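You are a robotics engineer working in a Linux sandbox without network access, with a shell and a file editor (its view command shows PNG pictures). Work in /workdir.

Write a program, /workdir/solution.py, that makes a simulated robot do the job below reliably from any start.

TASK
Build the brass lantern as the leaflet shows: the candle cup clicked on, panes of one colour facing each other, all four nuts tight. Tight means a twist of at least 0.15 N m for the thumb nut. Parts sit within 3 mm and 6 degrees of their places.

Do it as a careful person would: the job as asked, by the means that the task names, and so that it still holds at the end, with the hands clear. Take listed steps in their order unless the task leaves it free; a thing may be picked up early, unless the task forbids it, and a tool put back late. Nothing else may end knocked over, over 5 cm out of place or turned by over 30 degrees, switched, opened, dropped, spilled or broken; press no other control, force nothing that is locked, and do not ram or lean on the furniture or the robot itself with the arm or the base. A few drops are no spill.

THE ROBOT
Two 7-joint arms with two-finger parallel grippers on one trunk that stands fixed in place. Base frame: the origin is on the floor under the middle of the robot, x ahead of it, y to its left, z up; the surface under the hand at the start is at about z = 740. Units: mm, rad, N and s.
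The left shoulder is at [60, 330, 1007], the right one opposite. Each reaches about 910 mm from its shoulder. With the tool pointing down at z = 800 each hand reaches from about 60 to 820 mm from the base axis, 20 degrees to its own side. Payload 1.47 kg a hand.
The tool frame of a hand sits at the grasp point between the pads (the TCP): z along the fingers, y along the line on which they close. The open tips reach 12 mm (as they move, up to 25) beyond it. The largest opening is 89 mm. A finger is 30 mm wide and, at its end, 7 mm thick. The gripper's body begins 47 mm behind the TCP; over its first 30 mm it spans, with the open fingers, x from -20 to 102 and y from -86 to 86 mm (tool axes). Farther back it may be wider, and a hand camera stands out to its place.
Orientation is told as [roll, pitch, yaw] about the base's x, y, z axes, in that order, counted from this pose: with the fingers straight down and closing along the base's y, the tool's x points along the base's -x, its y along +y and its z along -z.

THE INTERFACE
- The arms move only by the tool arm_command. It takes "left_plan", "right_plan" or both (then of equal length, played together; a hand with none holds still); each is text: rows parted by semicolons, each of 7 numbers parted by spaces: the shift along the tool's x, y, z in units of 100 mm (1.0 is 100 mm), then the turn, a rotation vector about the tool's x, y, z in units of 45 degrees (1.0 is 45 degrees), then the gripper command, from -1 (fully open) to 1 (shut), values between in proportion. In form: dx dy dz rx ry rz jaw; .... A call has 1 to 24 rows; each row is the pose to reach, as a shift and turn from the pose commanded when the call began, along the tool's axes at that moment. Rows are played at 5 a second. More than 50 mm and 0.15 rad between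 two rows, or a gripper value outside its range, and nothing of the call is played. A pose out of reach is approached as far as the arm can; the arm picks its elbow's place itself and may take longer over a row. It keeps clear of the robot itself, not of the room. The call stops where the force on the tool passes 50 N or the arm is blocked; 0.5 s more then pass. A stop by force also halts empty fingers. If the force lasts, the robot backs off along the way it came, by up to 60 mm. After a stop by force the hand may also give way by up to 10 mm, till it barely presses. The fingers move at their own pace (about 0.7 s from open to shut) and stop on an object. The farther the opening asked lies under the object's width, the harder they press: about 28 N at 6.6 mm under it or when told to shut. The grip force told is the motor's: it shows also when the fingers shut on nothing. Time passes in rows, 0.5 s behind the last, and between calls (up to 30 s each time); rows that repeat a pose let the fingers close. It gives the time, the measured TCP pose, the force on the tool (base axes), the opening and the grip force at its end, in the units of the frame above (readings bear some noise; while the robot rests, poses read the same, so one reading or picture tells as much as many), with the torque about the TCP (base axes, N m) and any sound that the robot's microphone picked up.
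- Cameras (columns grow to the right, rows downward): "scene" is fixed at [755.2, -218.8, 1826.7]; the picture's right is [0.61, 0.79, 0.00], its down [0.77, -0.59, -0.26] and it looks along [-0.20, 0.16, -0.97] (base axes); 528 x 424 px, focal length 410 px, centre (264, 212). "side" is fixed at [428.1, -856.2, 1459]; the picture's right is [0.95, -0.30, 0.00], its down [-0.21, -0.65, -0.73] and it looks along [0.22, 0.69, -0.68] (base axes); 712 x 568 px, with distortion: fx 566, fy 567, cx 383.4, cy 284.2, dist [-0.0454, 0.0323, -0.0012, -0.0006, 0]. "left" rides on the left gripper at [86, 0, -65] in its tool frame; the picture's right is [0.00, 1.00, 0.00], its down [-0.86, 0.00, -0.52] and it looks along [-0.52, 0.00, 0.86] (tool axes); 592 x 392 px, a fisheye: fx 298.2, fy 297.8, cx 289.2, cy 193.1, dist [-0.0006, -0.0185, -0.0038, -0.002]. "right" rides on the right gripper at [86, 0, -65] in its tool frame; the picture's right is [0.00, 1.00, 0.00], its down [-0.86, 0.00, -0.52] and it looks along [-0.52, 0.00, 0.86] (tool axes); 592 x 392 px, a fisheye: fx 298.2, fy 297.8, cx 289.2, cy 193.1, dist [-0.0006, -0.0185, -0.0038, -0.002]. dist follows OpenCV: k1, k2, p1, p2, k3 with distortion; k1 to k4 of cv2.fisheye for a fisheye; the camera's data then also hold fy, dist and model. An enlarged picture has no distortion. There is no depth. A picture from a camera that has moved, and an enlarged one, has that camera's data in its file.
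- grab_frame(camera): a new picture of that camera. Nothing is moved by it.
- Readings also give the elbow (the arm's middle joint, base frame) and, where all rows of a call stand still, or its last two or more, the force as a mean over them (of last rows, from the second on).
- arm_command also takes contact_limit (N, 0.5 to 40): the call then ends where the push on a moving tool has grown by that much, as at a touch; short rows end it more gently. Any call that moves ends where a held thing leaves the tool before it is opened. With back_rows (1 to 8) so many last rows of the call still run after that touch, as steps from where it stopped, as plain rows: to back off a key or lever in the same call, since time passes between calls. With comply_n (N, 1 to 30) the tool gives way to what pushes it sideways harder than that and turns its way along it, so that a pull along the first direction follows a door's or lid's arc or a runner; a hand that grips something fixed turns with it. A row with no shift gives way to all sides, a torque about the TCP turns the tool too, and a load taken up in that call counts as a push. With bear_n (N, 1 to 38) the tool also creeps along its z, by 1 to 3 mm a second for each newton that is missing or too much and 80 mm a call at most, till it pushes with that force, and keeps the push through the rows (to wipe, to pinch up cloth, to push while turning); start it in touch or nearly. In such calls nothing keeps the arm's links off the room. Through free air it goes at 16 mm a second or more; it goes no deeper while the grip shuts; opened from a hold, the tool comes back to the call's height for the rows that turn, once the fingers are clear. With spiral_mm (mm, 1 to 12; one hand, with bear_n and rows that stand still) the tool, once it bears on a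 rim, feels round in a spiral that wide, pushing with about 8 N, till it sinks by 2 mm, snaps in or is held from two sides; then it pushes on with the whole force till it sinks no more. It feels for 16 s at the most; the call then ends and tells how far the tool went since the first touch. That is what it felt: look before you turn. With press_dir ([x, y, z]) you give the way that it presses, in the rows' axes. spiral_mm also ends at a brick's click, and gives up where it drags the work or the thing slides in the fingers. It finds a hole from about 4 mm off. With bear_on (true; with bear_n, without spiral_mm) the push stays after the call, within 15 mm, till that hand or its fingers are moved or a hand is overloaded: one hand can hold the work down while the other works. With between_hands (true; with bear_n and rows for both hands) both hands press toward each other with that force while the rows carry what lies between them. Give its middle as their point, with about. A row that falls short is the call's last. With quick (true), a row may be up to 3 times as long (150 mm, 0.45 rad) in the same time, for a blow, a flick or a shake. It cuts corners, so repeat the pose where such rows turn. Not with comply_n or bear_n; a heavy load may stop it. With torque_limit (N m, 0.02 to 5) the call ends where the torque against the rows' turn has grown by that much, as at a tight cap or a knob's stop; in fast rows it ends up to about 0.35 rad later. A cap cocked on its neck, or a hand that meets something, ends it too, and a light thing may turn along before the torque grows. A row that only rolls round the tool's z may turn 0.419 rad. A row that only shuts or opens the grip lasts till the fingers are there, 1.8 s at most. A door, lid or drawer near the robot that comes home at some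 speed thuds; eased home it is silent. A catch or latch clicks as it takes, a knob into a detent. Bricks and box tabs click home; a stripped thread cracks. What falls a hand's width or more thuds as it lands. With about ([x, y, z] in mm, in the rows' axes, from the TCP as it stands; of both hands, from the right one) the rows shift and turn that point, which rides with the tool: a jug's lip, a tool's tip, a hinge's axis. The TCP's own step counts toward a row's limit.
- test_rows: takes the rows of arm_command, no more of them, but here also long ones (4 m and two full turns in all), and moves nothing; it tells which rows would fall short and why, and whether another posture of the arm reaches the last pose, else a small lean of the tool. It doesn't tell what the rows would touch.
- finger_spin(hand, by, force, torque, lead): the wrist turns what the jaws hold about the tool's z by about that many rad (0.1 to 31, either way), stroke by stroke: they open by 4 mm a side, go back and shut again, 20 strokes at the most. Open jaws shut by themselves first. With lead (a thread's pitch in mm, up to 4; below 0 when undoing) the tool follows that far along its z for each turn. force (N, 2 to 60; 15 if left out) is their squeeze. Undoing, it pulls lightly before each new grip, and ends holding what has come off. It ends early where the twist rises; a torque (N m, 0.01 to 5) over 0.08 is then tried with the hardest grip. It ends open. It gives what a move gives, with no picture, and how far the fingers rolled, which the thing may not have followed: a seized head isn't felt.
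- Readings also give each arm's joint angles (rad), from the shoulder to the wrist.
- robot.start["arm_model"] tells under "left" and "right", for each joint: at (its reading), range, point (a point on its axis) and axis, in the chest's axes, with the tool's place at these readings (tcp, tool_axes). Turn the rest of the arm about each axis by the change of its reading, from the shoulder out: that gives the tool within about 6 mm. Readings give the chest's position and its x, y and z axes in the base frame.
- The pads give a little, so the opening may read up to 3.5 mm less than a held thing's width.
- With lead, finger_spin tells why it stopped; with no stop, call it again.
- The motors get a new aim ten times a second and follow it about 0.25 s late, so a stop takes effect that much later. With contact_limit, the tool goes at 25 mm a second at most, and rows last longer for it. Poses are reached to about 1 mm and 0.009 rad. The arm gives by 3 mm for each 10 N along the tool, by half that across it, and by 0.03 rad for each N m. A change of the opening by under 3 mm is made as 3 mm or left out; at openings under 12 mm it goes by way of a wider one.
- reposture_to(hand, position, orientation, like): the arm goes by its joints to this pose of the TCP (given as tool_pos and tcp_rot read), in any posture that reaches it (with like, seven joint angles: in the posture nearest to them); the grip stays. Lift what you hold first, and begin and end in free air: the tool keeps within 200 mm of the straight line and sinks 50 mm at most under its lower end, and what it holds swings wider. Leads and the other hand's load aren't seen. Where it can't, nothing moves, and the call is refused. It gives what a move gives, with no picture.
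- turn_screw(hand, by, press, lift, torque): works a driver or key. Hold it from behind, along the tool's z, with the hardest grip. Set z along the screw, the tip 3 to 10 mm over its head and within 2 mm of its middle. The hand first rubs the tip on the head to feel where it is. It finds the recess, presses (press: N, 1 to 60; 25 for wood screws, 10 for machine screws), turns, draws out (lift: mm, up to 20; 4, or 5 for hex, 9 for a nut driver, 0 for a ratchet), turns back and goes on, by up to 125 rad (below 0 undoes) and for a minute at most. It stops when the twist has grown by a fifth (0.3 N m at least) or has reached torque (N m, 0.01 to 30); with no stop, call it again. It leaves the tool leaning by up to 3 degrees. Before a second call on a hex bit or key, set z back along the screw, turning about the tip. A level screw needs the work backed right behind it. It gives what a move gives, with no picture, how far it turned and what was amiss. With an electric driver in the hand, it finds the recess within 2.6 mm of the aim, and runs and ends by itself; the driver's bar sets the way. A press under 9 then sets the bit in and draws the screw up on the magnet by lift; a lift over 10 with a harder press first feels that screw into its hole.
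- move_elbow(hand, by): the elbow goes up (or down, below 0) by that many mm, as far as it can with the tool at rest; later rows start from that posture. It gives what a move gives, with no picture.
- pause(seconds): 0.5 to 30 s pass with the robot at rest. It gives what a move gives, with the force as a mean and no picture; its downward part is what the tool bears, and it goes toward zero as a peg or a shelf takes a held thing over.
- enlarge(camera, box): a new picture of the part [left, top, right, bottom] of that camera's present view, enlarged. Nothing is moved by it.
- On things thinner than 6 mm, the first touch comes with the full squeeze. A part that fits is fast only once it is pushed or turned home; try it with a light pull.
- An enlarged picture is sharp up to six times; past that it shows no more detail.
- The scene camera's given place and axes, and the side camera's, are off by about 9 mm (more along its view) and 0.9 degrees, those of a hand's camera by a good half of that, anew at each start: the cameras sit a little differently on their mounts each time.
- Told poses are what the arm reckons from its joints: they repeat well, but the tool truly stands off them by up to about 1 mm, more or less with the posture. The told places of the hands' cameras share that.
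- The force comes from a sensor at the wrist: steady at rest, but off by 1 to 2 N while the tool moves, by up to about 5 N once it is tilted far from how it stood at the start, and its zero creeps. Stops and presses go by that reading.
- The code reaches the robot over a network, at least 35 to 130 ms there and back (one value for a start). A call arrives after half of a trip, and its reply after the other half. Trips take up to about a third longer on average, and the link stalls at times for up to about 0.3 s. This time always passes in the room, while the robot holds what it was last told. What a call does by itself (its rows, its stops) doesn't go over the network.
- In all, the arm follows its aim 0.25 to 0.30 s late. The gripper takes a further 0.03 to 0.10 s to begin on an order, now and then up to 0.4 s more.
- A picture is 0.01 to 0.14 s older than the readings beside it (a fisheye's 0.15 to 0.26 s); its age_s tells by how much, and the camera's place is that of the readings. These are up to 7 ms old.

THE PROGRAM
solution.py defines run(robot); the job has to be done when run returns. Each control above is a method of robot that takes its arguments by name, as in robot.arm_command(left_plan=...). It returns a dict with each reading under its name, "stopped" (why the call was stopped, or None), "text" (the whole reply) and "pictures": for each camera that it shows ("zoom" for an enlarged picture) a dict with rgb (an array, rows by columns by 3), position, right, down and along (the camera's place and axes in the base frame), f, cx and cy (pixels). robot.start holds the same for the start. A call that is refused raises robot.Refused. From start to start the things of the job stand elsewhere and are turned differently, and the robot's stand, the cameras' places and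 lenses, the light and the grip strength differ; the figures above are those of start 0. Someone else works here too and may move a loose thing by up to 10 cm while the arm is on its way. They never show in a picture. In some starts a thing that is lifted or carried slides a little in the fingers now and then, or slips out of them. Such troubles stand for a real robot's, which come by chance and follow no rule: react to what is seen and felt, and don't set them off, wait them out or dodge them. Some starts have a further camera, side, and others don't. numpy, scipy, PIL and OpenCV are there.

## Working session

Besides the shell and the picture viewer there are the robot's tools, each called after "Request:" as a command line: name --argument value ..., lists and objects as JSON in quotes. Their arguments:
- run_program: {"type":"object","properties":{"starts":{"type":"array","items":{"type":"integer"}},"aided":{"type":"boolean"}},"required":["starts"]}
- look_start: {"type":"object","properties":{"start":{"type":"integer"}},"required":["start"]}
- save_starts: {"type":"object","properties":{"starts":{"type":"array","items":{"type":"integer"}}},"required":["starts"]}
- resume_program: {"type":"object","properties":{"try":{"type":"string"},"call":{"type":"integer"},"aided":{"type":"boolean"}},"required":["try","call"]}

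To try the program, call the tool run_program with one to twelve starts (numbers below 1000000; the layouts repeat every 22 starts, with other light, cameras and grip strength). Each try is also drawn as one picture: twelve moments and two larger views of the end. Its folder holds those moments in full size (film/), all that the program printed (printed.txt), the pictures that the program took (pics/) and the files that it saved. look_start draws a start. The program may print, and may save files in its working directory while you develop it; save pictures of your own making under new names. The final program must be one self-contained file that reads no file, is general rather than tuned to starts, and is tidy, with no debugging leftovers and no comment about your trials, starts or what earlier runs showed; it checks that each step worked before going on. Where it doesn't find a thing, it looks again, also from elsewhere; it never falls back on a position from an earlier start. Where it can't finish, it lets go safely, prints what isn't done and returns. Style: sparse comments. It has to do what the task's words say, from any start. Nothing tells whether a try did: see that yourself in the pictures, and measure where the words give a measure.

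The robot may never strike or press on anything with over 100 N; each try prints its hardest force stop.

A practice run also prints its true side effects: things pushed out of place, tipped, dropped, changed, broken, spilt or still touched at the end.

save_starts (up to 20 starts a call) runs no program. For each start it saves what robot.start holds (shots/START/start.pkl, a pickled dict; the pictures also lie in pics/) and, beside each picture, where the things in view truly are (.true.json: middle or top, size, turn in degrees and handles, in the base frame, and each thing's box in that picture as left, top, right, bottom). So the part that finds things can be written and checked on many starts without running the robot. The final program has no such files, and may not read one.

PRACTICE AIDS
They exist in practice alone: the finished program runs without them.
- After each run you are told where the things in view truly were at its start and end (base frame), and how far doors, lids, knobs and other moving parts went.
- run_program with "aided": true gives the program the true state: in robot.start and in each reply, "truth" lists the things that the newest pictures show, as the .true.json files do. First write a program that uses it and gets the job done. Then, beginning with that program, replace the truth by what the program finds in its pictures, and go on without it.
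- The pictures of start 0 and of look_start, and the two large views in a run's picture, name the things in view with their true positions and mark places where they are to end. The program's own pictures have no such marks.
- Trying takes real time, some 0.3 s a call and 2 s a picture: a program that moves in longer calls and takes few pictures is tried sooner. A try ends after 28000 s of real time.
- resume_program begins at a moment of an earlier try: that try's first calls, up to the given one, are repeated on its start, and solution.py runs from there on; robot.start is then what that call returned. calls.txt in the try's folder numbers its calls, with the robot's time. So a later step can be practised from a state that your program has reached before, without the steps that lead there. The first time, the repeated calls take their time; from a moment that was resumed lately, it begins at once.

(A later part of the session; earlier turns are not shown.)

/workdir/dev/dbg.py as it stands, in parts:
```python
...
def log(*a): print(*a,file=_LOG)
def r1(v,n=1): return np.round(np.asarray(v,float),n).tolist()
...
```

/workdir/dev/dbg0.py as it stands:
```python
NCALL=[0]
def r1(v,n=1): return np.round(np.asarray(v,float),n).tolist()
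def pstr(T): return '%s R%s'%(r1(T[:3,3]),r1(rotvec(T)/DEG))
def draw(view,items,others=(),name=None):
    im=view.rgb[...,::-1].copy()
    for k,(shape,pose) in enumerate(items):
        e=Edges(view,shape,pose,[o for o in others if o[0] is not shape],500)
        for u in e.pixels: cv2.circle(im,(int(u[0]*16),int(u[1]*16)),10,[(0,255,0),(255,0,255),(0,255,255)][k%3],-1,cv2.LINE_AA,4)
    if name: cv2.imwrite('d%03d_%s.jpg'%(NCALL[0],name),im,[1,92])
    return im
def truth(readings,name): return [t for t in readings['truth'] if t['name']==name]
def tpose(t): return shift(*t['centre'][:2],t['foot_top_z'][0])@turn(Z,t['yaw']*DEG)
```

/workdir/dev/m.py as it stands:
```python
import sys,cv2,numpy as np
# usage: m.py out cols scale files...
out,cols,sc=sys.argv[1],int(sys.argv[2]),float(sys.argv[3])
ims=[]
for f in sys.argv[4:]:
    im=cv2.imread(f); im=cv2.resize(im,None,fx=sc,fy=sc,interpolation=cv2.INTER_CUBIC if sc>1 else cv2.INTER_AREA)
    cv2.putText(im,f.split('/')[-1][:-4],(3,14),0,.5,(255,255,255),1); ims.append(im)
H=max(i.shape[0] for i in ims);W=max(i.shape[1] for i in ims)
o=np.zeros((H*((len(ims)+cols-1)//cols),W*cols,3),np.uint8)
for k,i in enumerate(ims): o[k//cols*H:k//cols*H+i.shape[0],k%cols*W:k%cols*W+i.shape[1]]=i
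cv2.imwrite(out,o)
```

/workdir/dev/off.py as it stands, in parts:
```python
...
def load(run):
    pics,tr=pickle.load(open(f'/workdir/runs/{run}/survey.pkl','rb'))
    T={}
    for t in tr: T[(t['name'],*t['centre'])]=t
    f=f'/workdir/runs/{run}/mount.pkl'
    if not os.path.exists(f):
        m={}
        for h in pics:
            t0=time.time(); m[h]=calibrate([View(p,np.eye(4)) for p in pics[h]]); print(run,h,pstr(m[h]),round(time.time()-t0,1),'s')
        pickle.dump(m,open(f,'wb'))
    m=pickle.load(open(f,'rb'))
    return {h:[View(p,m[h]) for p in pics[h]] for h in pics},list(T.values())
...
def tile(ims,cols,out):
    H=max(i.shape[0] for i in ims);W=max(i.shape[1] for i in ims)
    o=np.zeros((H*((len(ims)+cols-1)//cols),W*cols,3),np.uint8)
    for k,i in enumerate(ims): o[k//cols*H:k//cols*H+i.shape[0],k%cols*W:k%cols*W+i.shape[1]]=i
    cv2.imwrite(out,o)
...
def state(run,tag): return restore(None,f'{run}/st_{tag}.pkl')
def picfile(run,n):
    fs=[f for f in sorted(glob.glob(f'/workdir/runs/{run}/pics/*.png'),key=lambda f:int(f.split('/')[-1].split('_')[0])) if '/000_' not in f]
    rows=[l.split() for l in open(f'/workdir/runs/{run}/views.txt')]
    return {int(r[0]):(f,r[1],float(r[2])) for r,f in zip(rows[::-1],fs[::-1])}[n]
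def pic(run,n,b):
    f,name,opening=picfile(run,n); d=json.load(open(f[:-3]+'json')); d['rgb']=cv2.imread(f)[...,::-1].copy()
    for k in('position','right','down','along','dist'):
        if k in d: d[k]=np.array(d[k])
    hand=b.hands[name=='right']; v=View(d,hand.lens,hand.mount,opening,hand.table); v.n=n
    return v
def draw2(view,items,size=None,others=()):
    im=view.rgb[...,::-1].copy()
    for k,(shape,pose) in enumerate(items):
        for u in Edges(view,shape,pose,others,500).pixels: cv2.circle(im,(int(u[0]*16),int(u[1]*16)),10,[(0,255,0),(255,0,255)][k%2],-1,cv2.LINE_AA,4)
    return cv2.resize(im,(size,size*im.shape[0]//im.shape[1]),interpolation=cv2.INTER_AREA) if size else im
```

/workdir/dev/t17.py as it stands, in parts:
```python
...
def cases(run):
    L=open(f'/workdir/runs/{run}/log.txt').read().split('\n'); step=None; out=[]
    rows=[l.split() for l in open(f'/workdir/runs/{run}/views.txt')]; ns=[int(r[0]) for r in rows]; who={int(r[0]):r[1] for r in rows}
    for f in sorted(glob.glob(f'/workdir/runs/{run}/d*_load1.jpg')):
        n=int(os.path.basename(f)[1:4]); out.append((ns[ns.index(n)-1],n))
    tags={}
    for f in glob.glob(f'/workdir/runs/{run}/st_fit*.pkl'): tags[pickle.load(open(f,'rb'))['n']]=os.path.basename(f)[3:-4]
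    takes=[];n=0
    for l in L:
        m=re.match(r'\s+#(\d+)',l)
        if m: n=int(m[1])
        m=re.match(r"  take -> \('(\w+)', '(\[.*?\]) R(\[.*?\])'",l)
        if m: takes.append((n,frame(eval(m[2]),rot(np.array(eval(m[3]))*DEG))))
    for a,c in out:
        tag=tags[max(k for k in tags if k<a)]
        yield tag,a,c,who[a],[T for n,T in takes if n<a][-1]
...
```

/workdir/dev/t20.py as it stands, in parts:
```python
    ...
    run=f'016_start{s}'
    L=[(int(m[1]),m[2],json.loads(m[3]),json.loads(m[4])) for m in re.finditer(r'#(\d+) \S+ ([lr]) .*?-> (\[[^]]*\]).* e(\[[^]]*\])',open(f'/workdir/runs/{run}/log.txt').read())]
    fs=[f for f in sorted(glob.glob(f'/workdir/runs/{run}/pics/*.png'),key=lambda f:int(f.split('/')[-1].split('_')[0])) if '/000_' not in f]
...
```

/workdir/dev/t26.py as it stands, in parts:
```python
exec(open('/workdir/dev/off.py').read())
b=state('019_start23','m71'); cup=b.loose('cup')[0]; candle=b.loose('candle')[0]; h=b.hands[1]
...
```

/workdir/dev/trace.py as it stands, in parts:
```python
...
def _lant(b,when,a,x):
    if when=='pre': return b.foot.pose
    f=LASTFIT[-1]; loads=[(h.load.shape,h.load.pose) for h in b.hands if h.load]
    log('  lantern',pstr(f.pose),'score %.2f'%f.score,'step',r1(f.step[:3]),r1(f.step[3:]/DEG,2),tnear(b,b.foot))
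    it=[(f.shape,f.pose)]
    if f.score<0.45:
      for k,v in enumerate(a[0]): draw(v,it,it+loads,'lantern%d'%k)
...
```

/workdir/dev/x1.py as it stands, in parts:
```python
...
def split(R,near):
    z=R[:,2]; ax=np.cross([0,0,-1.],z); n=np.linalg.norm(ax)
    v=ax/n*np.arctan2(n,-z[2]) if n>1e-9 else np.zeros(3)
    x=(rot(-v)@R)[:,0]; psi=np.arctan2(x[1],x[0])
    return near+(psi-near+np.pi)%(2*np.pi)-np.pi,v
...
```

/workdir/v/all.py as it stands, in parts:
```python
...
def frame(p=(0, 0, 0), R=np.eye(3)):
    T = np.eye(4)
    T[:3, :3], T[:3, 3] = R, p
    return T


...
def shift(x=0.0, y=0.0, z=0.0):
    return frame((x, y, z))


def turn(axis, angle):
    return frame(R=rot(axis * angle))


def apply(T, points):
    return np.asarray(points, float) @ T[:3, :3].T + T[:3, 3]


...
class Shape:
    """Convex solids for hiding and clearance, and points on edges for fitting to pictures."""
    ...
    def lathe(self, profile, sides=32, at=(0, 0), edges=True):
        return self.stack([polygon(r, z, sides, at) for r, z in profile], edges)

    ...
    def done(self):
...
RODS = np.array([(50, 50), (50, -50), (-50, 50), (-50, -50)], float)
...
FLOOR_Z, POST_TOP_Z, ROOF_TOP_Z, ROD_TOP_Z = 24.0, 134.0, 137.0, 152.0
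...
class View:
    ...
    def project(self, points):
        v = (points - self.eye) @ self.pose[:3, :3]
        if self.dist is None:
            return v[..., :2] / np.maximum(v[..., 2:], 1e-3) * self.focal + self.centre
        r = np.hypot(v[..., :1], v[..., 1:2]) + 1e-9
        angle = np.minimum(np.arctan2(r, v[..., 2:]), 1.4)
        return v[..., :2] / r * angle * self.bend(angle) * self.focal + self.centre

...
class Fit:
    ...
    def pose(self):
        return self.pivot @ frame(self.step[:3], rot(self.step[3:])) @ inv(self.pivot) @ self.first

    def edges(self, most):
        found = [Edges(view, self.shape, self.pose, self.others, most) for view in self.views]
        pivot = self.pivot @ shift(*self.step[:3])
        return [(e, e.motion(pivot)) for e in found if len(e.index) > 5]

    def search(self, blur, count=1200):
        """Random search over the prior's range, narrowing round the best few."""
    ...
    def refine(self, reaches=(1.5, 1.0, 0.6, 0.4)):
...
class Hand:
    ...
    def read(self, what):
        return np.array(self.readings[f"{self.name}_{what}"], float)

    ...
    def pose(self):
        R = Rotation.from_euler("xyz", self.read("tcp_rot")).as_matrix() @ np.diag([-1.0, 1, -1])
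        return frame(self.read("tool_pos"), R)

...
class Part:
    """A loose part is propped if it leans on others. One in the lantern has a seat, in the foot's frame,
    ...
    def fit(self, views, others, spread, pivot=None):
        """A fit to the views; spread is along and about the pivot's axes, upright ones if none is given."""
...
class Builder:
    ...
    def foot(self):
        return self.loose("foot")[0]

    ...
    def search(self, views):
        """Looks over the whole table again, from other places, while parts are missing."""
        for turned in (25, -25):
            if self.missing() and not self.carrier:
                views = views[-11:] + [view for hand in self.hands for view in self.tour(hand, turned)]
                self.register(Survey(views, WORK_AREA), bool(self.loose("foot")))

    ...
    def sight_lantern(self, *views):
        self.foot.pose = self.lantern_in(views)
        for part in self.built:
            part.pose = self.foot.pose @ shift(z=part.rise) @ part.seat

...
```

```bash
cd /workdir; f=runs/019_start36/log.txt; sed -n '577,963p' $f | grep "lantern \[\|STEP\|finge\|load score\|confirm\|limit': 12" | cut -c1-175; grep -h "limit': 12" -A1 runs/019_start*/log.txt | grep -B1 "" >/dev/null; ls runs/019_start36/d5[0-5]*
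```

```text
STEP 15 fit_next ()
  load score [0.64, 0.64] step [-0.54, 0.25, 1.42] [-0.15, -0.29, 0.06] doubt [0.24, 0.06, 0.21] [0.28, 0.49, 0.36]
  lantern [566.5, -4.9, 740.4] R[-0.1, 0.2, 57.8] score 0.51 step [0.1, -0.1, 0.0] [-0.02, 0.2, -0.11] truth d[-0.5, -0.7, 0.3] yaw -32.0 tilt 0 z[740.0, 892.0]
  lantern [567.5, -3.6, 740.8] R[0.3, -0.1, 58.1] score 0.59 step [0.9, -0.7, 0.4] [0.26, -0.21, 0.28] truth d[-0.4, -0.7, 0.4] yaw -32.0 tilt 0 z[740.0, 892.0]
  load score [0.54, 0.54] step [-0.54, 0.25, 0.39] [-0.05, 0.1, 0.0] doubt [0.25, 0.06, 0.25] [0.25, 0.36, 0.0]
  #372 703s/802 r arm_c n6 {'contact_limit': 12} -> [551.5, 65.1, 918.6] F[-2.7, -2.2, 5.0] T[0.04, -0.02, 0.01] op24.3/25.5 q[0.5, 0.6, 0.3, 1.3, -0.2, 1.2, -0.2]  e[0.2, -0.
  #373 764s/915 r finge n1 {'by': 16, 'lead': 1.0, 'torque': 0.3} -> [551.9, 65.7, 915.8] F[-0.9, -0.9, 0.6] T[0.15, -0.15, 0.02] op37.6/0.1 q[0.5, 0.6, 0.2, 1.3, -0.2, 1.2, 0
  #374 825s/1031 r finge n1 {'by': 16, 'lead': 1.0, 'torque': 0.3} -> [552.1, 65.9, 913.2] F[-0.8, -0.8, 0.8] T[0.13, -0.14, 0.02] op37.6/0.0 q[0.6, 0.6, 0.2, 1.3, -0.1, 1.2, 
  #375 864s/1097 r finge n1 {'by': 16, 'lead': 1.0, 'torque': 0.3} -> [551.8, 65.8, 911.1] F[-0.8, -0.7, 1.3] T[0.12, -0.13, 0.01] op37.6/0.1 q[0.8, 0.6, -0.1, 1.3, 0.1, 1.2, 
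  lantern [569.1, -3.2, 740.9] R[-0.1, 0.0, 57.7] score 0.60 step [2.7, -1.2, 0.6] [-0.07, 0.09, -0.11] truth d[-0.4, -1.7, 0.4] yaw -32.0 tilt 0 z[740.0, 892.0]
  lantern [567.6, -3.1, 741.0] R[0.3, -0.0, 58.1] score 0.59 step [1.5, -0.4, 0.6] [0.23, -0.16, 0.22] truth d[-0.4, -1.7, 0.4] yaw -32.0 tilt 0 z[740.0, 892.0]
  confirm nut [0.36, 0.34, 0.33, -0.03] best 0.36 [-0.2, -0.0, -0.5] R[-0.0, 0.1, -0.0] n [154, 152] 
STEP 16 fit_next ()
  load score [0.65, 0.66] step [0.3, 0.26, 0.27] [0.0, -0.15, 0.14] doubt [0.25, 0.05, 0.22] [0.0, 0.46, 0.34]
  lantern [567.2, -4.0, 741.4] R[0.0, -0.0, 57.9] score 0.56 step [0.7, -0.2, 1.0] [-0.01, -0.04, 0.02] truth d[-0.4, -1.7, 0.4] yaw -32.0 tilt 0 z[740.0, 892.0]
  lantern [567.7, -3.2, 741.3] R[0.1, -0.1, 58.0] score 0.58 step [0.8, -0.1, -0.1] [0.05, -0.12, 0.19] truth d[0.2, -1.1, 1.4] yaw -32.0 tilt 0 z[740.0, 892.0]
  load score [0.75, 0.75] step [-0.49, 0.25, 0.04] [-0.02, -0.1, 0.0] doubt [0.13, 0.06, 0.12] [0.24, 0.34, 0.0]
  #407 923s/1160 r arm_c n6 {'contact_limit': 12} -> [636.0, 12.5, 918.8] F[0.4, 0.2, 1.2] T[0.14, -0.15, 0.01] op24.3/25.7 q[0.4, 0.8, 0.2, 1.1, -0.1, 1.3, 0.1]  e[-0.2, 0.3,
  #408 983s/1239 r finge n1 {'by': 16, 'lead': 1.0, 'torque': 0.3} -> [635.9, 13.2, 916.1] F[-0.6, -1.0, 1.1] T[0.17, -0.11, 0.0] op37.6/0.0 q[0.5, 0.8, 0.1, 1.1, -0.1, 1.3, 0
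  #409 1044s/1330 r finge n1 {'by': 16, 'lead': 1.0, 'torque': 0.3} -> [636.7, 13.1, 912.3] F[-0.9, -0.6, 0.9] T[0.09, -0.14, 0.01] op37.6/0.1 q[0.5, 0.8, 0.1, 1.1, -0.0, 1.3,
  #411 1082s/1384 r finge n1 {'by': 16, 'lead': 1.0, 'torque': 0.3} -> [637.0, 12.0, 914.2] F[-0.4, -1.0, 0.8] T[0.16, -0.07, 0.02] op37.6/0.2 q[0.6, 0.8, -0.1, 1.1, 0.1, 1.3,
  lantern [567.6, -2.8, 740.9] R[0.1, 0.3, 57.9] score 0.52 step [1.8, -0.1, -0.5] [0.21, 0.25, 0.06] truth d[-0.8, -1.1, 1.4] yaw -32.0 tilt 0 z[740.0, 892.0]
  lantern [568.4, -3.4, 739.9] R[-0.0, -0.0, 58.7] score 0.53 step [1.2, -0.6, -1.5] [-0.02, -0.01, 0.81] truth d[-0.8, -1.1, 1.4] yaw -32.0 tilt 0 z[740.0, 892.0]
  confirm nut [0.44, 0.45, 0.44, 0.03] best 0.45 [-0.9, 0.1, 1.1] R[-0.1, -0.1, 0.0] n [163, 155] 
STEP 17 fit_next ()
  load score [0.68, 0.67] step [-1.15, 0.15, -0.34] [-0.13, -0.28, -0.02] doubt [0.32, 0.09, 0.28] [0.24, 0.26, 0.33]
  lantern [568.3, -3.5, 741.3] R[0.1, -0.0, 59.0] score 0.47 step [1.1, -0.7, -0.1] [0.05, -0.03, 1.19] truth d[-0.8, -1.1, 1.4] yaw -32.0 tilt 0 z[740.0, 892.0]
  lantern [568.5, -2.3, 741.1] R[-0.0, -0.2, 58.2] score 0.55 step [0.9, 0.7, -0.1] [-0.11, -0.17, -0.82] truth d[0.3, -0.5, 1.3] yaw -32.0 tilt 0 z[740.0, 892.0]
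  load score [0.67, 0.67] step [-0.25, 0.24, -0.09] [-0.11, -0.38, 0.0] doubt [0.23, 0.07, 0.2] [0.25, 0.38, 0.0]
  #459 1199s/1499 r arm_c n6 {'contact_limit': 12} -> [498.7, -19.3, 918.2] F[-3.8, 0.2, 4.5] T[0.14, 0.04, 0.0] op24.3/25.3 q[0.3, 0.3, 0.4, 1.8, -0.1, 1.0, 0.2]  e[-1.1, 1.3
  #460 1259s/1594 r finge n1 {'by': 16, 'lead': 1.0, 'torque': 0.3} -> [498.5, -19.3, 915.2] F[-0.8, -0.9, 1.2] T[0.15, -0.13, 0.02] op37.6/0.1 q[0.4, 0.3, 0.3, 1.9, -0.1, 1.0
  #461 1319s/1694 r finge n1 {'by': 16, 'lead': 1.0, 'torque': 0.3} -> [499.1, -19.4, 911.9] F[-0.7, -0.3, 0.9] T[0.07, -0.11, 0.01] op37.6/0.1 q[0.4, 0.3, 0.2, 1.9, -0.1, 1.0
  #463 1368s/1782 r finge n1 {'by': 16, 'lead': 1.0, 'torque': 0.3} -> [498.6, -19.7, 912.7] F[-0.8, -0.6, 0.6] T[0.1, -0.14, 0.01] op38.1/0.1 q[0.5, 0.3, 0.2, 1.9, -0.1, 1.0,
  lantern [567.6, -3.4, 740.9] R[0.1, -0.2, 58.3] score 0.54 step [-0.5, 0.7, -0.4] [-0.01, -0.16, -0.72] truth d[1.3, -0.5, 1.3] yaw -32.0 tilt 0 z[740.0, 892.0]
  lantern [568.0, -2.6, 741.1] R[0.0, -0.2, 58.2] score 0.52 step [0.2, 0.9, -0.2] [-0.08, -0.21, -0.88] truth d[1.3, -0.5, 1.3] yaw -32.0 tilt 0 z[740.0, 892.0]
  confirm nut [0.56, 0.56, 0.56, 0.05] best 0.56 [0.1, -0.4, 0.7] R[0.1, -0.0, -0.0] n [162, 151] 
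STEP 18 fit_next ()
  load score [0.66, 0.65] step [-1.11, 0.17, 0.64] [-0.06, 0.54, 0.0] doubt [0.26, 0.05, 0.2] [0.22, 0.32, 0.0]
  load score [0.7, 0.7] step [-0.13, 0.22, 0.41] [-0.1, 0.17, 0.19] doubt [0.32, 0.07, 0.33] [0.29, 1.38, 0.38]
  lantern [568.2, -4.1, 741.6] R[0.1, -0.1, 58.8] score 0.44 step [-0.7, -0.2, 0.4] [0.04, -0.09, -0.23] truth d[1.3, -0.5, 1.3] yaw -32.0 tilt 0 z[740.0, 892.0]
  lantern [567.9, -3.0, 741.3] R[0.1, -0.1, 58.3] score 0.62 step [0.6, 0.9, -0.3] [0.02, -0.17, -0.57] truth d[1.2, -1.2, 1.6] yaw -32.0 tilt 0 z[740.0, 892.0]
  load score [0.56, 0.57] step [-0.16, 0.28, -0.12] [0.09, -0.02, 0.0] doubt [0.21, 0.07, 0.18] [0.27, 0.41, 0.0]
  #511 1458s/1899 r arm_c n6 {'contact_limit': 12} -> [584.7, -72.3, 924.5] F[-1.6, -0.6, 0.1] T[0.14, -0.09, 0.01] op24.8/25.7 q[0.0, 0.5, 0.5, 1.6, -0.3, 1.1, -0.4] ['stoppe
  lantern [568.0, -4.4, 741.3] R[0.0, 0.0, 58.9] score 0.41 step [-0.2, 0.1, -0.3] [0.02, -0.0, 0.06] truth d[1.2, -1.2, 1.6] yaw -32.0 tilt 0 z[740.0, 892.0]
  lantern [568.0, -3.0, 741.3] R[0.1, -0.2, 58.3] score 0.59 step [0.9, 0.7, -0.0] [-0.01, -0.18, -0.61] truth d[1.0, -1.4, 1.3] yaw -32.0 tilt 0 z[740.0, 892.0]
  load score [0.55, 0.56] step [-0.34, 0.09, 0.3] [0.16, -3.02, 0.0] doubt [0.21, 0.06, 0.19] [0.26, 0.41, 0.0]
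  #517 1466s/1913 r arm_c n6 {'contact_limit': 12} -> [583.9, -72.6, 924.4] F[-2.3, 0.2, 0.2] T[0.02, -0.13, 0.02] op24.8/25.7 q[-0.0, 0.4, 0.5, 1.7, -0.2, 1.1, -0.4] ['stoppe
  lantern [567.9, -3.9, 741.8] R[0.2, -0.1, 58.5] score 0.46 step [0.1, 0.1, 0.5] [0.11, -0.18, -0.33] truth d[1.0, -1.4, 1.3] yaw -32.0 tilt 0 z[740.0, 892.0]
  lantern [567.8, -2.9, 741.3] R[0.1, -0.1, 58.3] score 0.62 step [0.9, 0.6, -0.5] [0.07, -0.15, -0.28] truth d[0.9, -1.2, 1.8] yaw -32.0 tilt 0 z[740.0, 892.0]
  load score [0.57, 0.58] step [0.46, 0.03, -0.35] [0.11, -2.9, 0.0] doubt [0.2, 0.06, 0.17] [0.26, 0.39, 0.0]
  #523 1474s/1925 r arm_c n6 {'contact_limit': 12} -> [583.9, -71.8, 924.2] F[-1.6, -0.7, 0.8] T[0.04, -0.13, 0.01] op24.8/25.9 q[-0.0, 0.4, 0.5, 1.7, -0.2, 1.0, -0.5] ['stopp
  load score [0.6, 0.6] step [0.71, -0.03, -0.47] [0.18, -4.6, 0.0] doubt [0.22, 0.04, 0.2] [0.24, 0.28, 0.0]
  lantern [568.1, -4.3, 741.6] R[0.2, 0.0, 58.9] score 0.48 step [0.0, -0.5, -0.2] [0.16, -0.05, 0.34] truth d[0.9, -1.2, 1.8] yaw -32.0 tilt 0 z[740.0, 892.0]
  lantern [568.1, -2.8, 741.4] R[0.0, -0.2, 58.3] score 0.58 step [1.0, 1.3, -0.2] [-0.08, -0.17, -0.61] truth d[1.3, -1.5, 1.6] yaw -32.0 tilt 0 z[740.0, 892.0]
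  load score [0.55, 0.56] step [-1.08, 0.23, 0.17] [-0.08, -0.67, 0.0] doubt [0.26, 0.07, 0.23] [0.26, 0.4, 0.0]
  #544 1516s/1980 r arm_c n6 {'contact_limit': 12} -> [586.7, -72.6, 926.5] F[-0.9, -0.6, 1.4] T[0.13, -0.17, 0.03] op24.8/25.9 q[0.1, 0.4, 0.5, 1.6, -0.2, 1.1, -0.4] ['stoppe
  lantern [567.2, -4.6, 741.8] R[0.0, -0.1, 58.0] score 0.43 step [-0.7, 1.0, 0.1] [-0.02, -0.05, -0.92] truth d[1.3, -1.5, 1.6] yaw -32.0 tilt 0 z[740.0, 892.0]
  lantern [568.1, -3.0, 741.4] R[0.1, -0.1, 58.3] score 0.61 step [1.6, -0.0, -0.4] [0.03, -0.15, 0.31] truth d[0.1, -1.6, 1.8] yaw -32.0 tilt 0 z[740.0, 892.0]
  load score [0.59, 0.59] step [-0.05, 0.07, -0.0] [-0.02, -0.09, 0.0] doubt [0.26, 0.07, 0.24] [0.26, 0.39, 0.0]
  #552 1530s/2003 r arm_c n6 {'contact_limit': 12} -> [583.4, -72.4, 918.6] F[-1.9, 0.0, 1.1] T[0.05, -0.15, 0.02] op24.8/26.0 q[0.1, 0.4, 0.4, 1.6, -0.2, 1.1, -0.4]  e[-0.1, 
  #554 1592s/2094 r finge n1 {'by': 16, 'lead': 1.0, 'torque': 0.3} -> [583.3, -72.7, 915.4] F[-1.4, -0.9, 0.9] T[0.14, -0.24, 0.02] op37.6/0.0 q[0.2, 0.4, 0.3, 1.6, -0.1, 1.1
  #555 1654s/2206 r finge n1 {'by': 16, 'lead': 1.0, 'torque': 0.3} -> [582.9, -73.1, 912.3] F[-1.0, -0.9, 0.8] T[0.15, -0.18, 0.02] op37.6/0.0 q[0.3, 0.4, 0.2, 1.7, -0.1, 1.1
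  #557 1692s/2267 r finge n1 {'by': 16, 'lead': 1.0, 'torque': 0.3} -> [582.8, -73.1, 913.8] F[-0.8, -1.0, 0.7] T[0.17, -0.15, 0.01] op37.6/0.1 q[0.3, 0.4, 0.2, 1.7, -0.1, 1.1
  lantern [566.7, -5.1, 741.5] R[-0.0, 0.1, 57.8] score 0.46 step [-0.5, 0.1, -0.3] [0.02, 0.08, -0.13] truth d[0.1, -0.6, 1.8] yaw -32.0 tilt 0 z[740.0, 892.0]
  lantern [567.7, -3.4, 741.5] R[0.1, -0.1, 58.0] score 0.60 step [1.0, 0.1, -0.2] [0.02, -0.16, 0.08] truth d[0.1, -0.6, 1.8] yaw -32.0 tilt 0 z[740.0, 892.0]
  confirm nut [0.73, 0.73, 0.73, 0.56] best 0.73 [0.4, 0.0, 0.3] R[-0.0, 0.0, 0.0] n [166, 53] 
runs/019_start36/d501_nut.jpg
runs/019_start36/d509_lantern0.jpg
runs/019_start36/d509_load0.jpg
runs/019_start36/d509_load1.jpg
runs/019_start36/d515_lantern0.jpg
runs/019_start36/d515_load0.jpg
runs/019_start36/d515_load1.jpg
runs/019_start36/d521_load0.jpg
runs/019_start36/d521_load1.jpg
runs/019_start36/d527_load0.jpg
runs/019_start36/d533_nut.jpg
runs/019_start36/d542_load0.jpg
runs/019_start36/d542_load1.jpg
runs/019_start36/d550_lantern0.jpg
runs/019_start36/d550_load0.jpg
runs/019_start36/d550_load1.jpg
```

```bash
cd /workdir; python3 dev/m.py v/a.png 3 0.85 runs/019_start36/d509_lantern0.jpg runs/019_start36/d509_load0.jpg runs/019_start36/d509_load1.jpg | tail -1
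```

```text
(no output)
```

View /workdir/v/a.png

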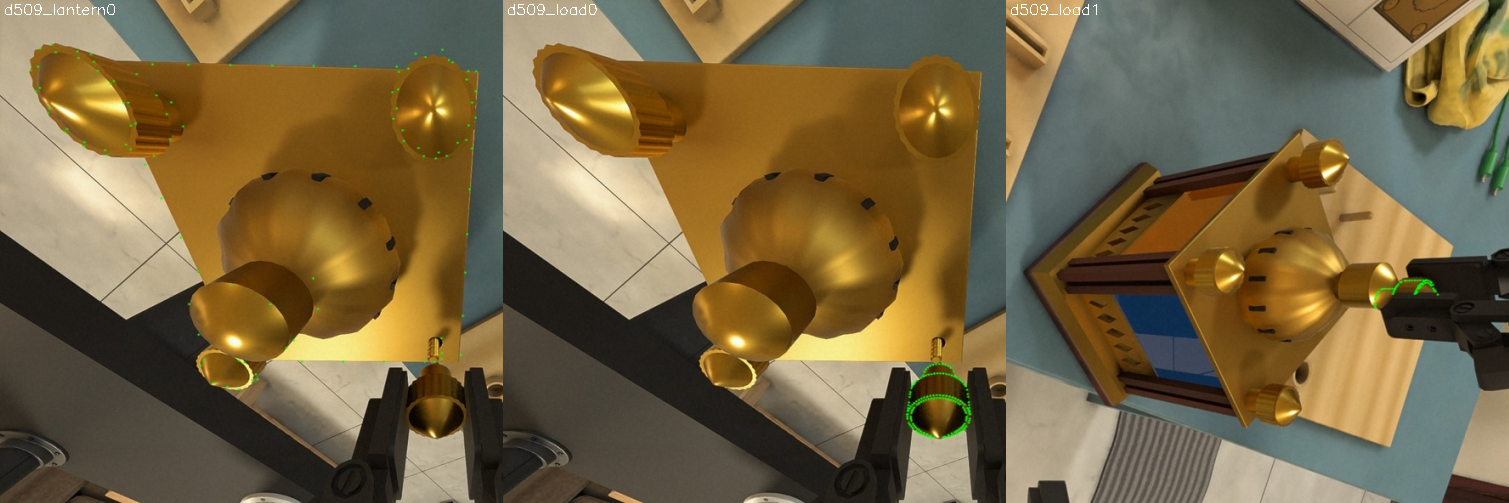

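```bash
cd /workdir; cat > dev/t27.py <<'E'
exec(open('/workdir/dev/off.py').read())
import re
ROD=Shape(0.5).lathe([(3,ROOF_TOP_Z),(3,150.4),(2,ROD_TOP_Z)],16).done()
ims=[]
for run in sorted(glob.glob('/workdir/runs/019_*')):
    run=run.split('/')[-1]; L=open(f'/workdir/runs/{run}/log.txt').read()
    for k in range(15,19):
        if f'st_fit{k}.pkl' not in os.listdir(f'/workdir/runs/{run}'): continue
        b=state(run,f'fit{k}'); n0=ST['n']; seg=L[L.index(f'STEP {k} '):L.index(f'STEP {k+1} ')]
        ns=sorted(int(f.split('/')[-1][1:4]) for f in glob.glob(f'/workdir/runs/{run}/d*_load1.jpg')); n=[v for v in ns if v>n0][0]
        rows=[l.split() for l in open(f'/workdir/runs/{run}/views.txt')]; i=[int(r[0]) for r in rows].index(n)
        own=pic(run,int(rows[i-1][0]),b); b.sight_lantern(own)
        at=RODS[k-15]; nut=Part('nut','brass',own.tool@shift(z=34)@turn(X,np.pi))
        rod=Part('rod','brass',b.foot.pose@shift(*at),ROD)
        f=rod.fit([own],b.built+[nut],(1.2,1.2,0.3,0,0,0),frame(rod.middle)).search(1).refine()
        spin=[eval(m) for m in re.findall(r'finge.*?-> (\[.*?\])',seg)]
        p=apply(rod.pose,150*Z); R=own.tool[:3,:2]
        print(run,k,'score %.2f'%f.score,'n',[len(e.index) for e,_ in f.edges(500)],'step',r1(f.step[:3]@R),'spin-est',r1((np.mean(spin,0)-p)*[1,1,0]@R))
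        u=own.project(p).astype(int); im=draw2(own,[(ROD,f.pose)],others=f.others); im=cv2.copyMakeBorder(im,40,40,40,40,0)[u[1]:u[1]+80,u[0]:u[0]+80]; ims.append(cv2.resize(im,(200,200),interpolation=cv2.INTER_CUBIC))
tile(ims,7,'/workdir/v/a.png')
E
python3 dev/t27.py
```

```text
019_start22 15 score 0.53 n [125] step [0.5, 0.3] spin-est [0.2, -0.5]
019_start22 16 score 0.59 n [123] step [0.3, 0.0] spin-est [0.6, -0.5]
019_start22 17 score 0.58 n [124] step [0.3, 0.3] spin-est [0.2, -0.1]
019_start22 18 score 0.37 n [126] step [0.2, -0.0] spin-est [-0.0, -0.3]
019_start23 15 score 0.54 n [125] step [0.1, 0.1] spin-est [1.2, 0.3]
019_start23 16 score 0.59 n [124] step [0.1, -0.3] spin-est [0.1, -0.0]
019_start23 17 score 0.45 n [124] step [0.2, 0.0] spin-est [0.0, -0.0]
019_start23 18 score 0.37 n [126] step [0.2, 0.0] spin-est [-0.2, 0.3]
019_start24 15 score 0.38 n [124] step [0.0, 0.1] spin-est [0.5, -0.3]
019_start24 16 score 0.39 n [124] step [0.1, -0.1] spin-est [0.7, 0.4]
019_start24 17 score 0.33 n [127] step [0.8, 0.1] spin-est [0.9, 0.2]
019_start24 18 score 0.51 n [121] step [0.5, 0.1] spin-est [-0.7, -0.3]
019_start26 15 score 0.50 n [125] step [-0.1, -0.4] spin-est [1.4, 0.1]
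019_start26 16 score 0.54 n [123] step [-0.2, -0.2] spin-est [0.6, 1.1]
019_start26 17 score 0.56 n [122] step [-0.0, -0.9] spin-est [0.2, -0.4]
019_start26 18 score 0.33 n [127] step [-0.2, -1.5] spin-est [-1.1, -0.8]
019_start35 15 score 0.58 n [124] step [-0.1, 0.0] spin-est [0.7, 0.3]
019_start35 16 score 0.54 n [122] step [-0.3, -0.1] spin-est [0.6, 0.1]
019_start35 17 score 0.53 n [124] step [-0.1, 0.0] spin-est [0.6, -0.1]
019_start35 18 score 0.45 n [122] step [0.2, 0.0] spin-est [0.6, -0.4]
019_start36 15 score 0.40 n [125] step [-0.5, -0.1] spin-est [1.6, 0.1]
019_start36 16 score 0.55 n [124] step [-0.2, -0.1] spin-est [1.0, -0.8]
019_start36 17 score 0.50 n [124] step [-0.4, -1.4] spin-est [-0.3, -1.6]
019_start36 18 score 0.41 n [124] step [0.0, -0.1] spin-est [0.3, -0.2]
019_start39 15 score 0.33 n [123] step [0.9, -0.4] spin-est [1.8, -1.2]
019_start39 16 score 0.60 n [123] step [0.5, 0.0] spin-est [0.7, 0.3]
019_start39 17 score 0.49 n [123] step [1.2, -0.1] spin-est [0.8, 0.0]
019_start39 18 score 0.36 n [123] step [1.1, -0.3] spin-est [0.4, -0.6]
```

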